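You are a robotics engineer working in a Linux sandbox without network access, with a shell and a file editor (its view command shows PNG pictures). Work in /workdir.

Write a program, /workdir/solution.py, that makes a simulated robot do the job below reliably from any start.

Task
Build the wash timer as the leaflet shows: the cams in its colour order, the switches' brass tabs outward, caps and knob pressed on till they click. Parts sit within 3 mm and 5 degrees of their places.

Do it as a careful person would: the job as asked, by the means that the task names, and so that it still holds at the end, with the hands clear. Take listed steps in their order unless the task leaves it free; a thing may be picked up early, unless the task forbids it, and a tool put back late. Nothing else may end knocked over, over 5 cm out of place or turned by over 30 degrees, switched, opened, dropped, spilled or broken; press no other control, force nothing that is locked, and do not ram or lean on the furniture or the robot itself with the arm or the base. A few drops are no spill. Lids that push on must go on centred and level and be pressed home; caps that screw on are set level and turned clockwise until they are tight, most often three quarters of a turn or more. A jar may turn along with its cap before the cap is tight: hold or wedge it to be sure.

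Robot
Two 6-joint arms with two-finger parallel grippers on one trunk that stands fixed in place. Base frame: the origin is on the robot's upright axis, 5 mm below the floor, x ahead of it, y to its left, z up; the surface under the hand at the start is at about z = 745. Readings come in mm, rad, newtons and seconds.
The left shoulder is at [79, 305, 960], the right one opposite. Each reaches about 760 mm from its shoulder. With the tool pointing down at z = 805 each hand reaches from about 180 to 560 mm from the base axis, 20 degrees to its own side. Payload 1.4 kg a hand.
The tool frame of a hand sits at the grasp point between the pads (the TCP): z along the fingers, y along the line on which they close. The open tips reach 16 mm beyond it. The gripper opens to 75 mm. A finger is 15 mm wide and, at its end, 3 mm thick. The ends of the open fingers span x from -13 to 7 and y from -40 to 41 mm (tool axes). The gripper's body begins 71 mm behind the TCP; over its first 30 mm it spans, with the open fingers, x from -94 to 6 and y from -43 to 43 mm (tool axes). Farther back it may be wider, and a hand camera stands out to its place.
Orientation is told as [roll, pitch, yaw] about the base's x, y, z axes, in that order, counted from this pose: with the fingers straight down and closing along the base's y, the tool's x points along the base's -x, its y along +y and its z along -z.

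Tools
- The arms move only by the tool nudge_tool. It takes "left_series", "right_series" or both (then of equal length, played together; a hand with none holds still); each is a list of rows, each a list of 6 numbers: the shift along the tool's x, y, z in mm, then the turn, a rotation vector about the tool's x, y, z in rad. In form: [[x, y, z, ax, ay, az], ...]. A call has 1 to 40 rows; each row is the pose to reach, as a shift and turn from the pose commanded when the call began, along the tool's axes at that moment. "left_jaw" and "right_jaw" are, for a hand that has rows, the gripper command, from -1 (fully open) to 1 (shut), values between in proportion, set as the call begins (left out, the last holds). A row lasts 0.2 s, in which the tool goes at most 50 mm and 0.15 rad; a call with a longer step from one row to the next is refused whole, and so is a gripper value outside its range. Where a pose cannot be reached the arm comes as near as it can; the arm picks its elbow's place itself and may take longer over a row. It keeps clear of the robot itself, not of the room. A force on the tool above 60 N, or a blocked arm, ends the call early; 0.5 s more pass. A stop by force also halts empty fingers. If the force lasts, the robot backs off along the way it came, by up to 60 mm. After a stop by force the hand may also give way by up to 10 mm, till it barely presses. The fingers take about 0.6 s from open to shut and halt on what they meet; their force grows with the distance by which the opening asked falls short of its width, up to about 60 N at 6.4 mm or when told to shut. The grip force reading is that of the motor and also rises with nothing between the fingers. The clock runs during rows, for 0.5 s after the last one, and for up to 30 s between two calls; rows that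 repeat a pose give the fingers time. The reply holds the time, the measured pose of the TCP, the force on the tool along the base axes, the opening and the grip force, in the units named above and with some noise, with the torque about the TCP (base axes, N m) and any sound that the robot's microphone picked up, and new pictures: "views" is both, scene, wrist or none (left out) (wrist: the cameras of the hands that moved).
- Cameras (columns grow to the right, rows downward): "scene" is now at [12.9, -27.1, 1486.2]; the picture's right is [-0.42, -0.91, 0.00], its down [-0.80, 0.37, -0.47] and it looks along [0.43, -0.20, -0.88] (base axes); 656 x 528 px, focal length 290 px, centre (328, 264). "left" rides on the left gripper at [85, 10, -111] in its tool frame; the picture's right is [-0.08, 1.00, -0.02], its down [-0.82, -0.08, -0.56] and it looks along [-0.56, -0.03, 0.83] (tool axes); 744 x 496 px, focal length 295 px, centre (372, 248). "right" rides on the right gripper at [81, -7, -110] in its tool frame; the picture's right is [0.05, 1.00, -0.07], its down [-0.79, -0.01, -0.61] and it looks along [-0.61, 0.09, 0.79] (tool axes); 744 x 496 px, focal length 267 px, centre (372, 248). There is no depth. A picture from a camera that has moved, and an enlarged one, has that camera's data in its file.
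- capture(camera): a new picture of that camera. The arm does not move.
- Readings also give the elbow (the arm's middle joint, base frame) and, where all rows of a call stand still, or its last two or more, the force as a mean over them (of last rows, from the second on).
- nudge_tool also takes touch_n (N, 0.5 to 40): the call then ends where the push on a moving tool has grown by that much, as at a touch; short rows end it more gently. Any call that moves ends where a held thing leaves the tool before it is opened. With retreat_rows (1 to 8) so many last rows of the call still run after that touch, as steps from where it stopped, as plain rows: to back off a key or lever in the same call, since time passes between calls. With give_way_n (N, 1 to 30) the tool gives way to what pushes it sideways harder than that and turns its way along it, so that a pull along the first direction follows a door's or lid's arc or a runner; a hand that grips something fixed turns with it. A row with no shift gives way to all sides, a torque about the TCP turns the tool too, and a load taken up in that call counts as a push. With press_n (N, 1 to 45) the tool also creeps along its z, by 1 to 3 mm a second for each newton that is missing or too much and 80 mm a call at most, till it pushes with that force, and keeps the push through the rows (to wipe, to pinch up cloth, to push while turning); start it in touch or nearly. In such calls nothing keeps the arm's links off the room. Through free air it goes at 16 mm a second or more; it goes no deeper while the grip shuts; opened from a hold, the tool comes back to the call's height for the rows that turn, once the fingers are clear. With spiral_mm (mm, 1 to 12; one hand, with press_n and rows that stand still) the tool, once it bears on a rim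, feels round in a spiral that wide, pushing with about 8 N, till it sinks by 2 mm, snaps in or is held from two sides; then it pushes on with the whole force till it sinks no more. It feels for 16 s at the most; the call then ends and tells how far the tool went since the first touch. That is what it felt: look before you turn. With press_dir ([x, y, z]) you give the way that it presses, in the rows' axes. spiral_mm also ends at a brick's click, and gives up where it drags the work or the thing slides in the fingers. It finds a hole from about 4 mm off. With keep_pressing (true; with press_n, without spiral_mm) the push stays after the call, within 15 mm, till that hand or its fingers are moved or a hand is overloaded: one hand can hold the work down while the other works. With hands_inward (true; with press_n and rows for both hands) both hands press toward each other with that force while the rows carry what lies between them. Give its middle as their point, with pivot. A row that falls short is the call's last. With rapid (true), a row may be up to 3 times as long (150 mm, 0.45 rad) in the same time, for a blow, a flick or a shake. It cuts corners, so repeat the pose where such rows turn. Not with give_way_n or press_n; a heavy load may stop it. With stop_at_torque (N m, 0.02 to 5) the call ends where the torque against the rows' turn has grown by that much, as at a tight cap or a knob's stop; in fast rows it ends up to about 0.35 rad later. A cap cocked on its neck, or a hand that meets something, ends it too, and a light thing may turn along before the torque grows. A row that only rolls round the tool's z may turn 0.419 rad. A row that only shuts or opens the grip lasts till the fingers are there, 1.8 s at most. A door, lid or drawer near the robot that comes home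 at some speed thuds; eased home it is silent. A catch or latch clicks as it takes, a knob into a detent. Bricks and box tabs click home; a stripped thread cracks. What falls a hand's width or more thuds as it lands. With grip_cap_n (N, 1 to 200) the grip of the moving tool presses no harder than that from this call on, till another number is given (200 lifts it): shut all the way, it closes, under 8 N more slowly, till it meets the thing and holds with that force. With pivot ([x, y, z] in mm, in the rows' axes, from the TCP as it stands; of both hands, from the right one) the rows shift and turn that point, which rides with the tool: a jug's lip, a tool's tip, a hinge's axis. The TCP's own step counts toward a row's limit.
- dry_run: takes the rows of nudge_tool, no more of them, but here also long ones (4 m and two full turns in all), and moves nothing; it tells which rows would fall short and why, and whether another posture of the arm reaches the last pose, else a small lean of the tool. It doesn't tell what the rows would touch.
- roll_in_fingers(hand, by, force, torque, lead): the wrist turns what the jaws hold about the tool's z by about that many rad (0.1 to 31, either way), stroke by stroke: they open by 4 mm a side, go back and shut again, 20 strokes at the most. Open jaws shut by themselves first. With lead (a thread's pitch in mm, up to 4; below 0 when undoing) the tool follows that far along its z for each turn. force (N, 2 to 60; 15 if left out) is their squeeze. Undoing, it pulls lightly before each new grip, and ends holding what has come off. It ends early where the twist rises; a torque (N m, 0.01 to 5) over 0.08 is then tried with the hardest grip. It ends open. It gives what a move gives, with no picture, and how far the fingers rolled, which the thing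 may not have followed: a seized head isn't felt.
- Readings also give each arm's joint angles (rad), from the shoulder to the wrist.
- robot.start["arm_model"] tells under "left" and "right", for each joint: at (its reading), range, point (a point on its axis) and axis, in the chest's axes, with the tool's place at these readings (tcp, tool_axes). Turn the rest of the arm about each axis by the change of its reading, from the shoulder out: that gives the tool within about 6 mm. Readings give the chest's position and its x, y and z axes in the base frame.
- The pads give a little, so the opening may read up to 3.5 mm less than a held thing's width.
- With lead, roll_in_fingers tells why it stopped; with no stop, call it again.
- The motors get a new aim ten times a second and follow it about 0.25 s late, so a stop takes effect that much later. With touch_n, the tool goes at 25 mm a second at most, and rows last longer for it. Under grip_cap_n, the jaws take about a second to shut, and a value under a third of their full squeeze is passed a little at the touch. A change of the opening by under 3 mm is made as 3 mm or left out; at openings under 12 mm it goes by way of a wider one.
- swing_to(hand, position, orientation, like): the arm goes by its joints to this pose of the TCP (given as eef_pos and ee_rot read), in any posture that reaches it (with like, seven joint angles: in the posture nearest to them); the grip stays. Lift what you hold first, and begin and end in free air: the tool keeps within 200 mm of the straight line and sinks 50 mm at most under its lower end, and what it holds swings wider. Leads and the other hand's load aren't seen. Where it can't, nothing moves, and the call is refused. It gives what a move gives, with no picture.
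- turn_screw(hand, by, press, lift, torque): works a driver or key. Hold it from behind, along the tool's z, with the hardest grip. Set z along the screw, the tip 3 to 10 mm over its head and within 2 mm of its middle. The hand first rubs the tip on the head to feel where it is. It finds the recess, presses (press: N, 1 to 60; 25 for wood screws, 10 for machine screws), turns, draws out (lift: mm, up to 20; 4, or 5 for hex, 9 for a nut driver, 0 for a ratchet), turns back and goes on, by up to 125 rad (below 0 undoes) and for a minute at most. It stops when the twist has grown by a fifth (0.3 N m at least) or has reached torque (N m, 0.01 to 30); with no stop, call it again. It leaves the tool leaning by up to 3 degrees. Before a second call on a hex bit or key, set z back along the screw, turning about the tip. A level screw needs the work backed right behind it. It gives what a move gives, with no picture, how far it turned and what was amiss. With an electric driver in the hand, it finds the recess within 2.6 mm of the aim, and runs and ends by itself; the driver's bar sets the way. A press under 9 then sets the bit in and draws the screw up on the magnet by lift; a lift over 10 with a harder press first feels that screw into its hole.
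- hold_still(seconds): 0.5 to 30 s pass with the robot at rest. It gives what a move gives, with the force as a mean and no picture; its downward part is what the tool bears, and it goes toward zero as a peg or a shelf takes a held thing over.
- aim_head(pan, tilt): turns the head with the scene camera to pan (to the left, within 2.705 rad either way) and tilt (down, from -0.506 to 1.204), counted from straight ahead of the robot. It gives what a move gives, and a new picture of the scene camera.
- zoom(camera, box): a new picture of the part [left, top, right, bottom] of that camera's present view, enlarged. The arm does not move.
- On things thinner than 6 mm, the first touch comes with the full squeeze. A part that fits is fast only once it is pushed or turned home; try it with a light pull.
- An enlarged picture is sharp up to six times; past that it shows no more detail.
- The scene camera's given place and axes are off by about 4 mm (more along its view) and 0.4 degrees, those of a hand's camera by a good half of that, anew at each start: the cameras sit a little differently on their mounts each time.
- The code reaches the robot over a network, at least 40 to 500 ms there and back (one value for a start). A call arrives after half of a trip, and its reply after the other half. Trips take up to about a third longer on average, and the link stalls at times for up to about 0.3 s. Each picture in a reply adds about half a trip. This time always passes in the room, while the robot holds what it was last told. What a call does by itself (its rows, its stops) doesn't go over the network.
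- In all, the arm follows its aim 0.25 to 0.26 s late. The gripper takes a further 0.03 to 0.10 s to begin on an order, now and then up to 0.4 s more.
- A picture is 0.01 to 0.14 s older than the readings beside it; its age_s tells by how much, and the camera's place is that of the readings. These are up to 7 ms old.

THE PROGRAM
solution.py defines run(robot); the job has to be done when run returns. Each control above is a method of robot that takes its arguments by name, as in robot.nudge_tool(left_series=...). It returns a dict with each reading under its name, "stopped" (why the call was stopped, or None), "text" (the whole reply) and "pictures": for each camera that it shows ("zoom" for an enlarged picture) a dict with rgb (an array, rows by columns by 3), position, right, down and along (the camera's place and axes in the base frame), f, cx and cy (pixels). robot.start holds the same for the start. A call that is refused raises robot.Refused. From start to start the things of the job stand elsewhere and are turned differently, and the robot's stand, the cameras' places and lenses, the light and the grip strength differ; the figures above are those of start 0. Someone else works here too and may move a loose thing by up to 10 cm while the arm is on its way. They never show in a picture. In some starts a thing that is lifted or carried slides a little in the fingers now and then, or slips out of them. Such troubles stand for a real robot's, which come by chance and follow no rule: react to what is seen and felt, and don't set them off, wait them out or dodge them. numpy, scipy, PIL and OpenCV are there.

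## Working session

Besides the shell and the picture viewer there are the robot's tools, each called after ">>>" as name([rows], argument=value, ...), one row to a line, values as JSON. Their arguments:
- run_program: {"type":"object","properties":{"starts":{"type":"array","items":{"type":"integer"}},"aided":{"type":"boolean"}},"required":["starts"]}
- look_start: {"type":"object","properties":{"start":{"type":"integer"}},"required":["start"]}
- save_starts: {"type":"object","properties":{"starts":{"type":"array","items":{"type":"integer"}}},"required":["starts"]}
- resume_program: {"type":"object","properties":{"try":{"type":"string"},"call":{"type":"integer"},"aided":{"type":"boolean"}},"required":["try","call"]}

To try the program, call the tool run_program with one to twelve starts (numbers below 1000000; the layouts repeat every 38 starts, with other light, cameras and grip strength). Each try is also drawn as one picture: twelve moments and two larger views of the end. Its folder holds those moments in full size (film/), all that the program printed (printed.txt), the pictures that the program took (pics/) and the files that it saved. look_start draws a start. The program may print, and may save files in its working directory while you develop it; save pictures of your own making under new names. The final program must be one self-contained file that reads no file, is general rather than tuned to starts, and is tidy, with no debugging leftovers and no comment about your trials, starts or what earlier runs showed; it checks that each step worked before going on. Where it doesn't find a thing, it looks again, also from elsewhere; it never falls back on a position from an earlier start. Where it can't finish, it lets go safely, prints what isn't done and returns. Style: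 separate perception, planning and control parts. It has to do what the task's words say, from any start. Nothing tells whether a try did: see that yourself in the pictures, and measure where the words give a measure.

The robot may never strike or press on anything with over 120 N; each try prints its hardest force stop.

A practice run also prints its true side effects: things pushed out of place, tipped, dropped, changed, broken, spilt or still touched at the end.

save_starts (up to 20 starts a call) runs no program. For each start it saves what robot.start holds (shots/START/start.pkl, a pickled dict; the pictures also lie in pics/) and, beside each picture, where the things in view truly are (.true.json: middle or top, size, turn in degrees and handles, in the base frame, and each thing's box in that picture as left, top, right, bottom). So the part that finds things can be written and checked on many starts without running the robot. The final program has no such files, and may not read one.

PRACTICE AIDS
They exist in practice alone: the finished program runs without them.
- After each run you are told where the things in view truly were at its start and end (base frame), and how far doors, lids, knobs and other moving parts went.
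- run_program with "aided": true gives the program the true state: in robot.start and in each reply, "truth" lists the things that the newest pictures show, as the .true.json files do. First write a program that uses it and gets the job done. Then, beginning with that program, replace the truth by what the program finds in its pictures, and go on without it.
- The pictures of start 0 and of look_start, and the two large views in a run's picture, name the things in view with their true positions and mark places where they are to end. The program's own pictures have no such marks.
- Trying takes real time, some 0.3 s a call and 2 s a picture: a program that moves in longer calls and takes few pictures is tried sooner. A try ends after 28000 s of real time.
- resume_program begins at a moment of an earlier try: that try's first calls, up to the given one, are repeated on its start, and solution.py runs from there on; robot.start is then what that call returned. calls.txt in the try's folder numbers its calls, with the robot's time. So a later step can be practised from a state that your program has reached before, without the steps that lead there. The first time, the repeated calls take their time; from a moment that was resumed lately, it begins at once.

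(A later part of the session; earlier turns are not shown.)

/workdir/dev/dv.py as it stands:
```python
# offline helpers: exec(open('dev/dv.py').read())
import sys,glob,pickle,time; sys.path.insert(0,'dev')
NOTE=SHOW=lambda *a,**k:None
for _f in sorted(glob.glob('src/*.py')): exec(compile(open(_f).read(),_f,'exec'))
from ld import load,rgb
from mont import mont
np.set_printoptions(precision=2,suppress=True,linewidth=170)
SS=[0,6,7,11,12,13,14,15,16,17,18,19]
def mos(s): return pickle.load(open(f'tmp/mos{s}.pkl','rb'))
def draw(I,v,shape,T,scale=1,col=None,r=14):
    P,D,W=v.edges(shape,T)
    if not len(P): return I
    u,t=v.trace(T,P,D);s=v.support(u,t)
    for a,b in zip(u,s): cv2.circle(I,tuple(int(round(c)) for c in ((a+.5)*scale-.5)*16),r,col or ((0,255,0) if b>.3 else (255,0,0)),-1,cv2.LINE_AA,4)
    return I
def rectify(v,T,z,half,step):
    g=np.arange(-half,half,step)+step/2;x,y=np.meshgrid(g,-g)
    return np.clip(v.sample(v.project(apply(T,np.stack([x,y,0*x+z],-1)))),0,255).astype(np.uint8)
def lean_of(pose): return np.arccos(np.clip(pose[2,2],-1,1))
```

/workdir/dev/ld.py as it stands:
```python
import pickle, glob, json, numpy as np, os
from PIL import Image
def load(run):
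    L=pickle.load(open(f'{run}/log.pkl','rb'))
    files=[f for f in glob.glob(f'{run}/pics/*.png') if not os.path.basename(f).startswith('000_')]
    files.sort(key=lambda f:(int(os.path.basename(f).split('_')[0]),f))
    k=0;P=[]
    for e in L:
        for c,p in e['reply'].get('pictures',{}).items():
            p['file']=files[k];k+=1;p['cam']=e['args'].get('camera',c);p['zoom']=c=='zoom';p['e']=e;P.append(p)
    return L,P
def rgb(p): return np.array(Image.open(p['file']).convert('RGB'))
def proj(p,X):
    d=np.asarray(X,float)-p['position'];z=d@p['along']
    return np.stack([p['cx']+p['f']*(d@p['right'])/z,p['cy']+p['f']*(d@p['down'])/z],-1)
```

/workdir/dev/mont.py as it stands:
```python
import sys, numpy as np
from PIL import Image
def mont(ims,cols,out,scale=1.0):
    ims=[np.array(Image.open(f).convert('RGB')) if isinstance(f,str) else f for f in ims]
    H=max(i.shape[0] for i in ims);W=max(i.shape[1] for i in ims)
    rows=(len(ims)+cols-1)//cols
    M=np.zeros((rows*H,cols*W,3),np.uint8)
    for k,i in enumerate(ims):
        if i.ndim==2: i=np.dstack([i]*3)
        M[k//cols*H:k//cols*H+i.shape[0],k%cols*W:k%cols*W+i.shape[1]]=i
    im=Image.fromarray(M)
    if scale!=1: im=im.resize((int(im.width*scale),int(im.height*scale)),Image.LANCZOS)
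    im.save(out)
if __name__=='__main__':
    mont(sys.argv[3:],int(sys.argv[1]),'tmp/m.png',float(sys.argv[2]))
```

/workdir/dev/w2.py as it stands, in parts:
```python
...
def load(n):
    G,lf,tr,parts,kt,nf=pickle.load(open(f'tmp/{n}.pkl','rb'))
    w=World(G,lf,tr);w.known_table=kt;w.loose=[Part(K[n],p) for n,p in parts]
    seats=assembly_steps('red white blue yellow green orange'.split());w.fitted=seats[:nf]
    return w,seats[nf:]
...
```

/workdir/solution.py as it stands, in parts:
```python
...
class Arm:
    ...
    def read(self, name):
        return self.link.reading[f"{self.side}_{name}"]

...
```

View /workdir/tmp/m1.png

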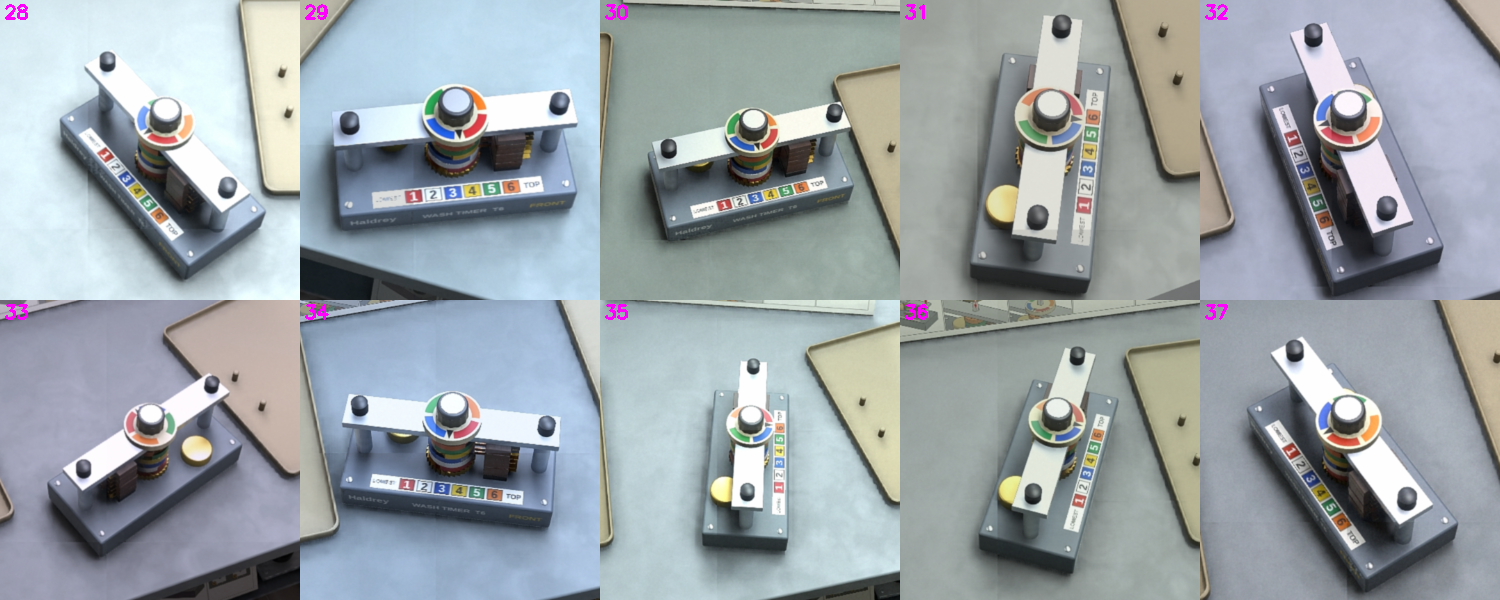

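View /workdir/tmp/m.png

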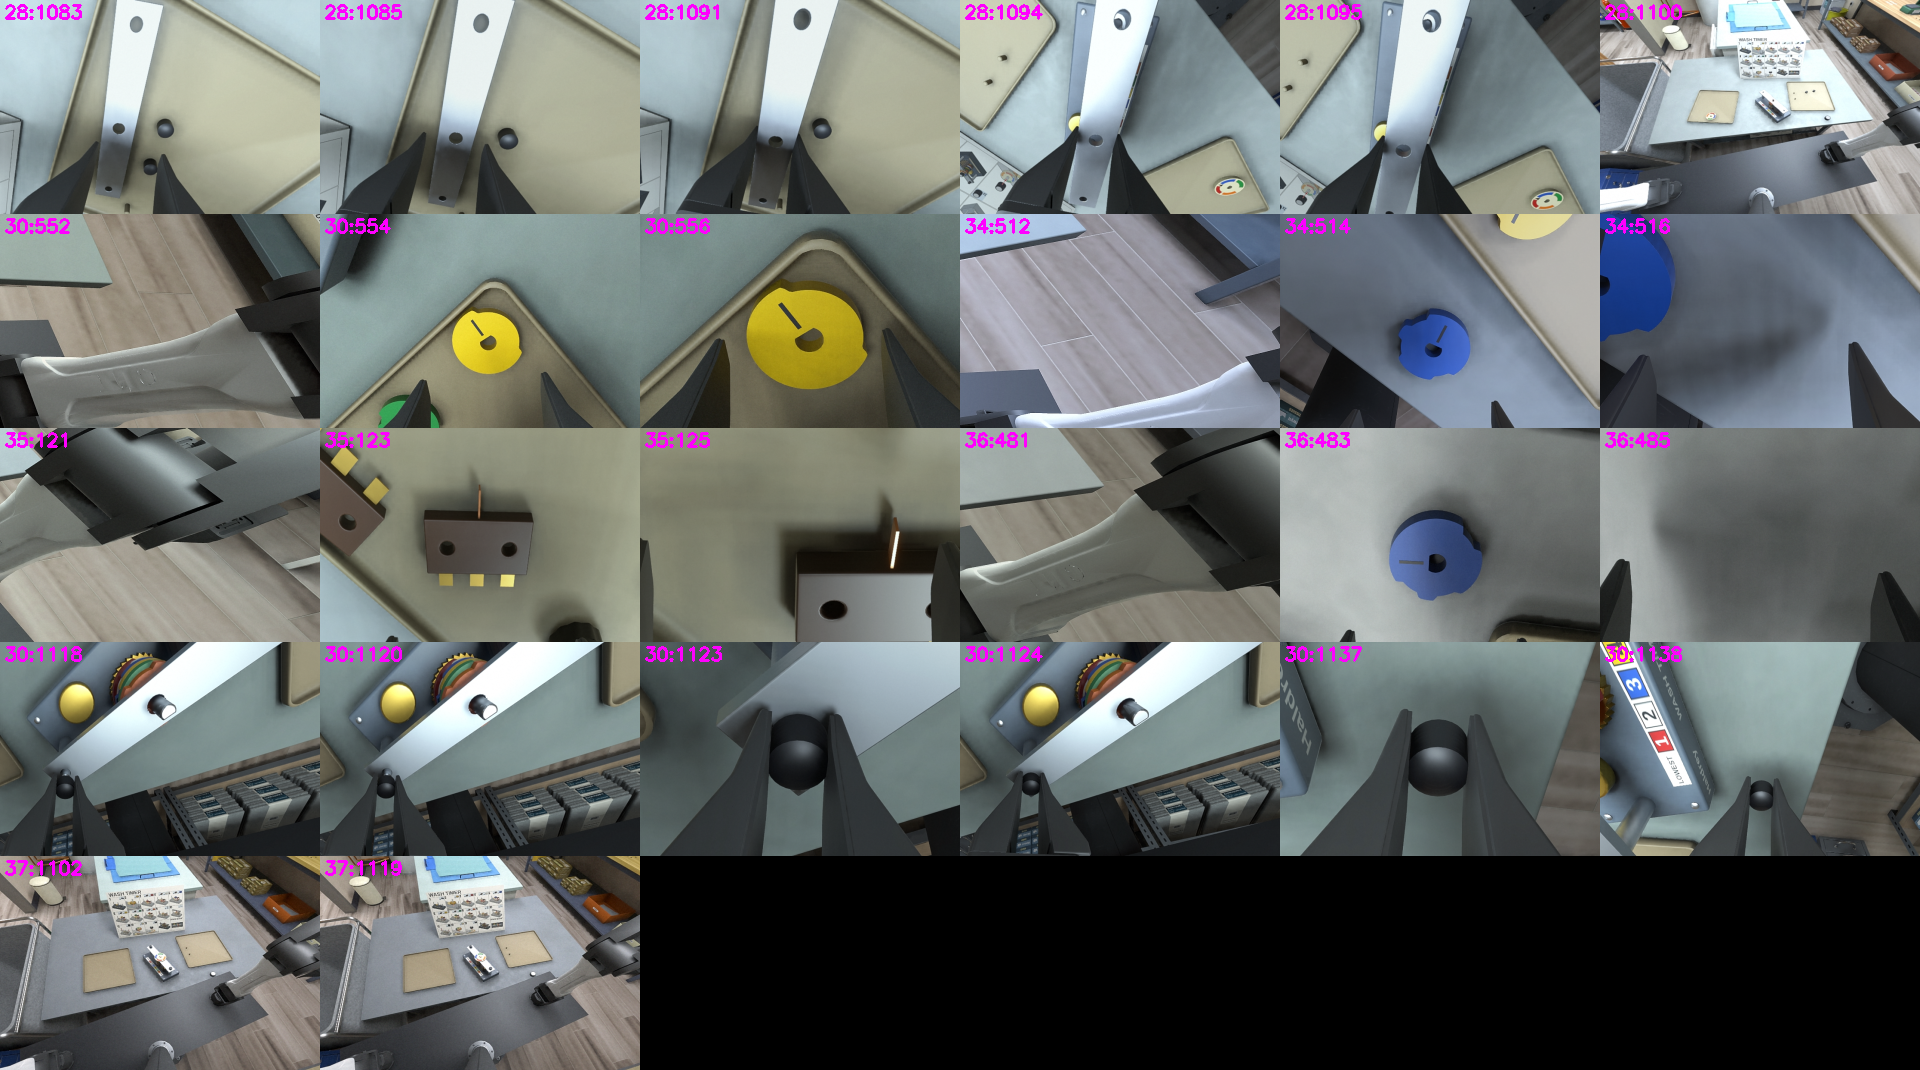

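```bash
cd /workdir && cat > tmp/w.py <<'E'
exec(open('dev/dv.py').read())
from PIL import Image
f=pickle.load(open('tmp/f28.pkl','rb'));ks=sorted(f)
sel=[1094,1105,1106]+[k for k in ks if k>1143][:12]
mont([cv2.putText(cv2.resize(np.array(Image.open(f[k]).convert('RGB')),(360,240),interpolation=cv2.INTER_AREA),f'28:{k+1}',(4,18),0,.6,(255,0,255),2) for k in sel],5,'tmp/m.png',1)
E
python3 tmp/w.py; sed -n 1096,1215p runs/032_start28/calls.txt | awk '{printf substr($4,1,1)}'; echo; cmp solution.py runs/032_start28/solution.py && echo same-as-tested
```

```text
nnsnczzzzzzzzzzzzsnnaczzzzzzzzzzzzaczzzzzzzzzzzzanznznznznznznznznnznznznznznznznznnzznczzzzzzzzzzzznznznnnznnzznznznznz
same-as-tested
```

View /workdir/tmp/m.png

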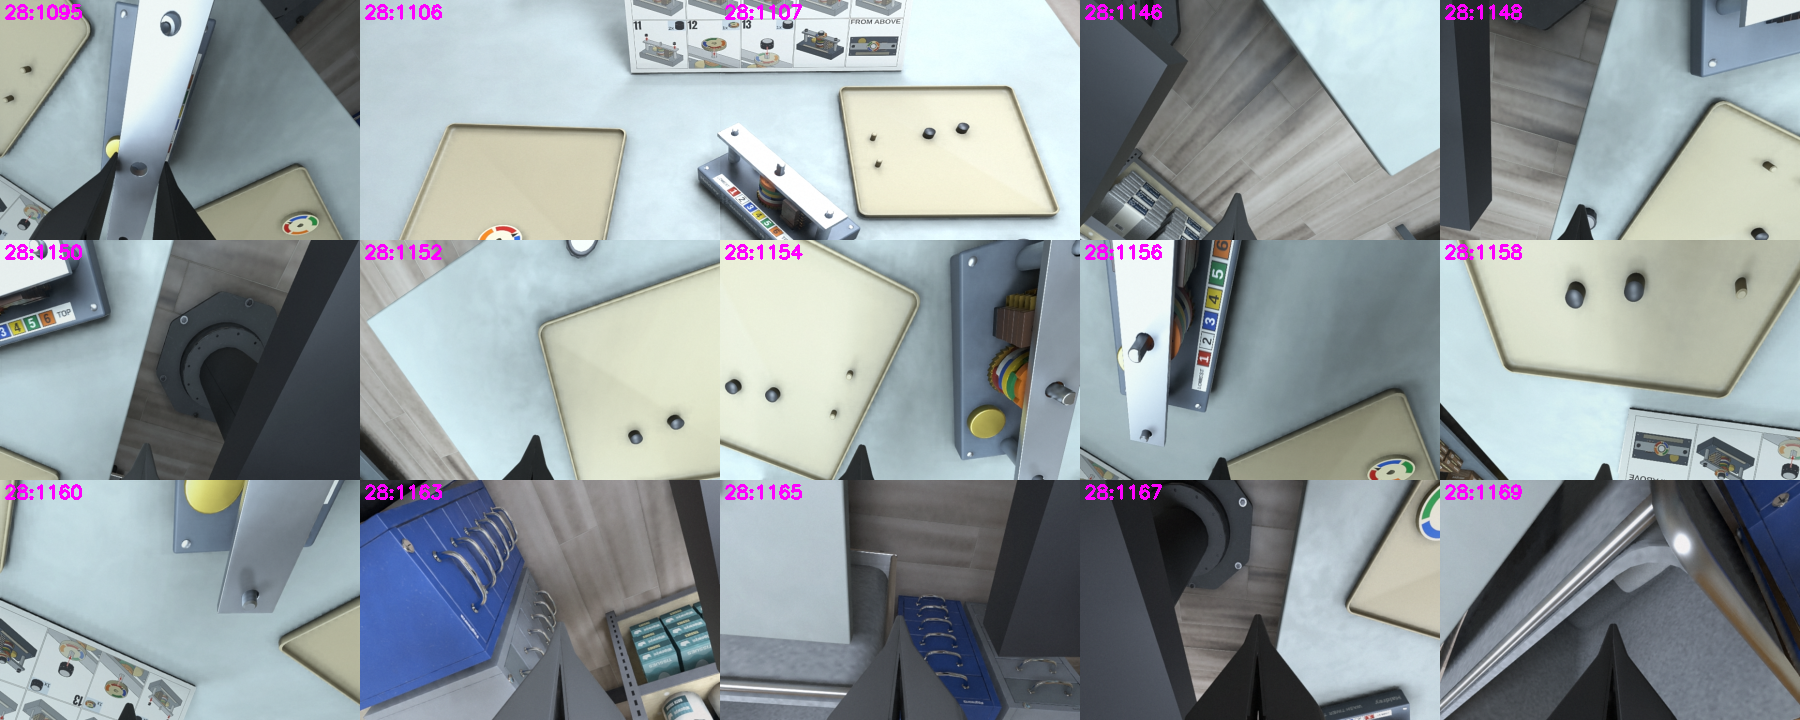

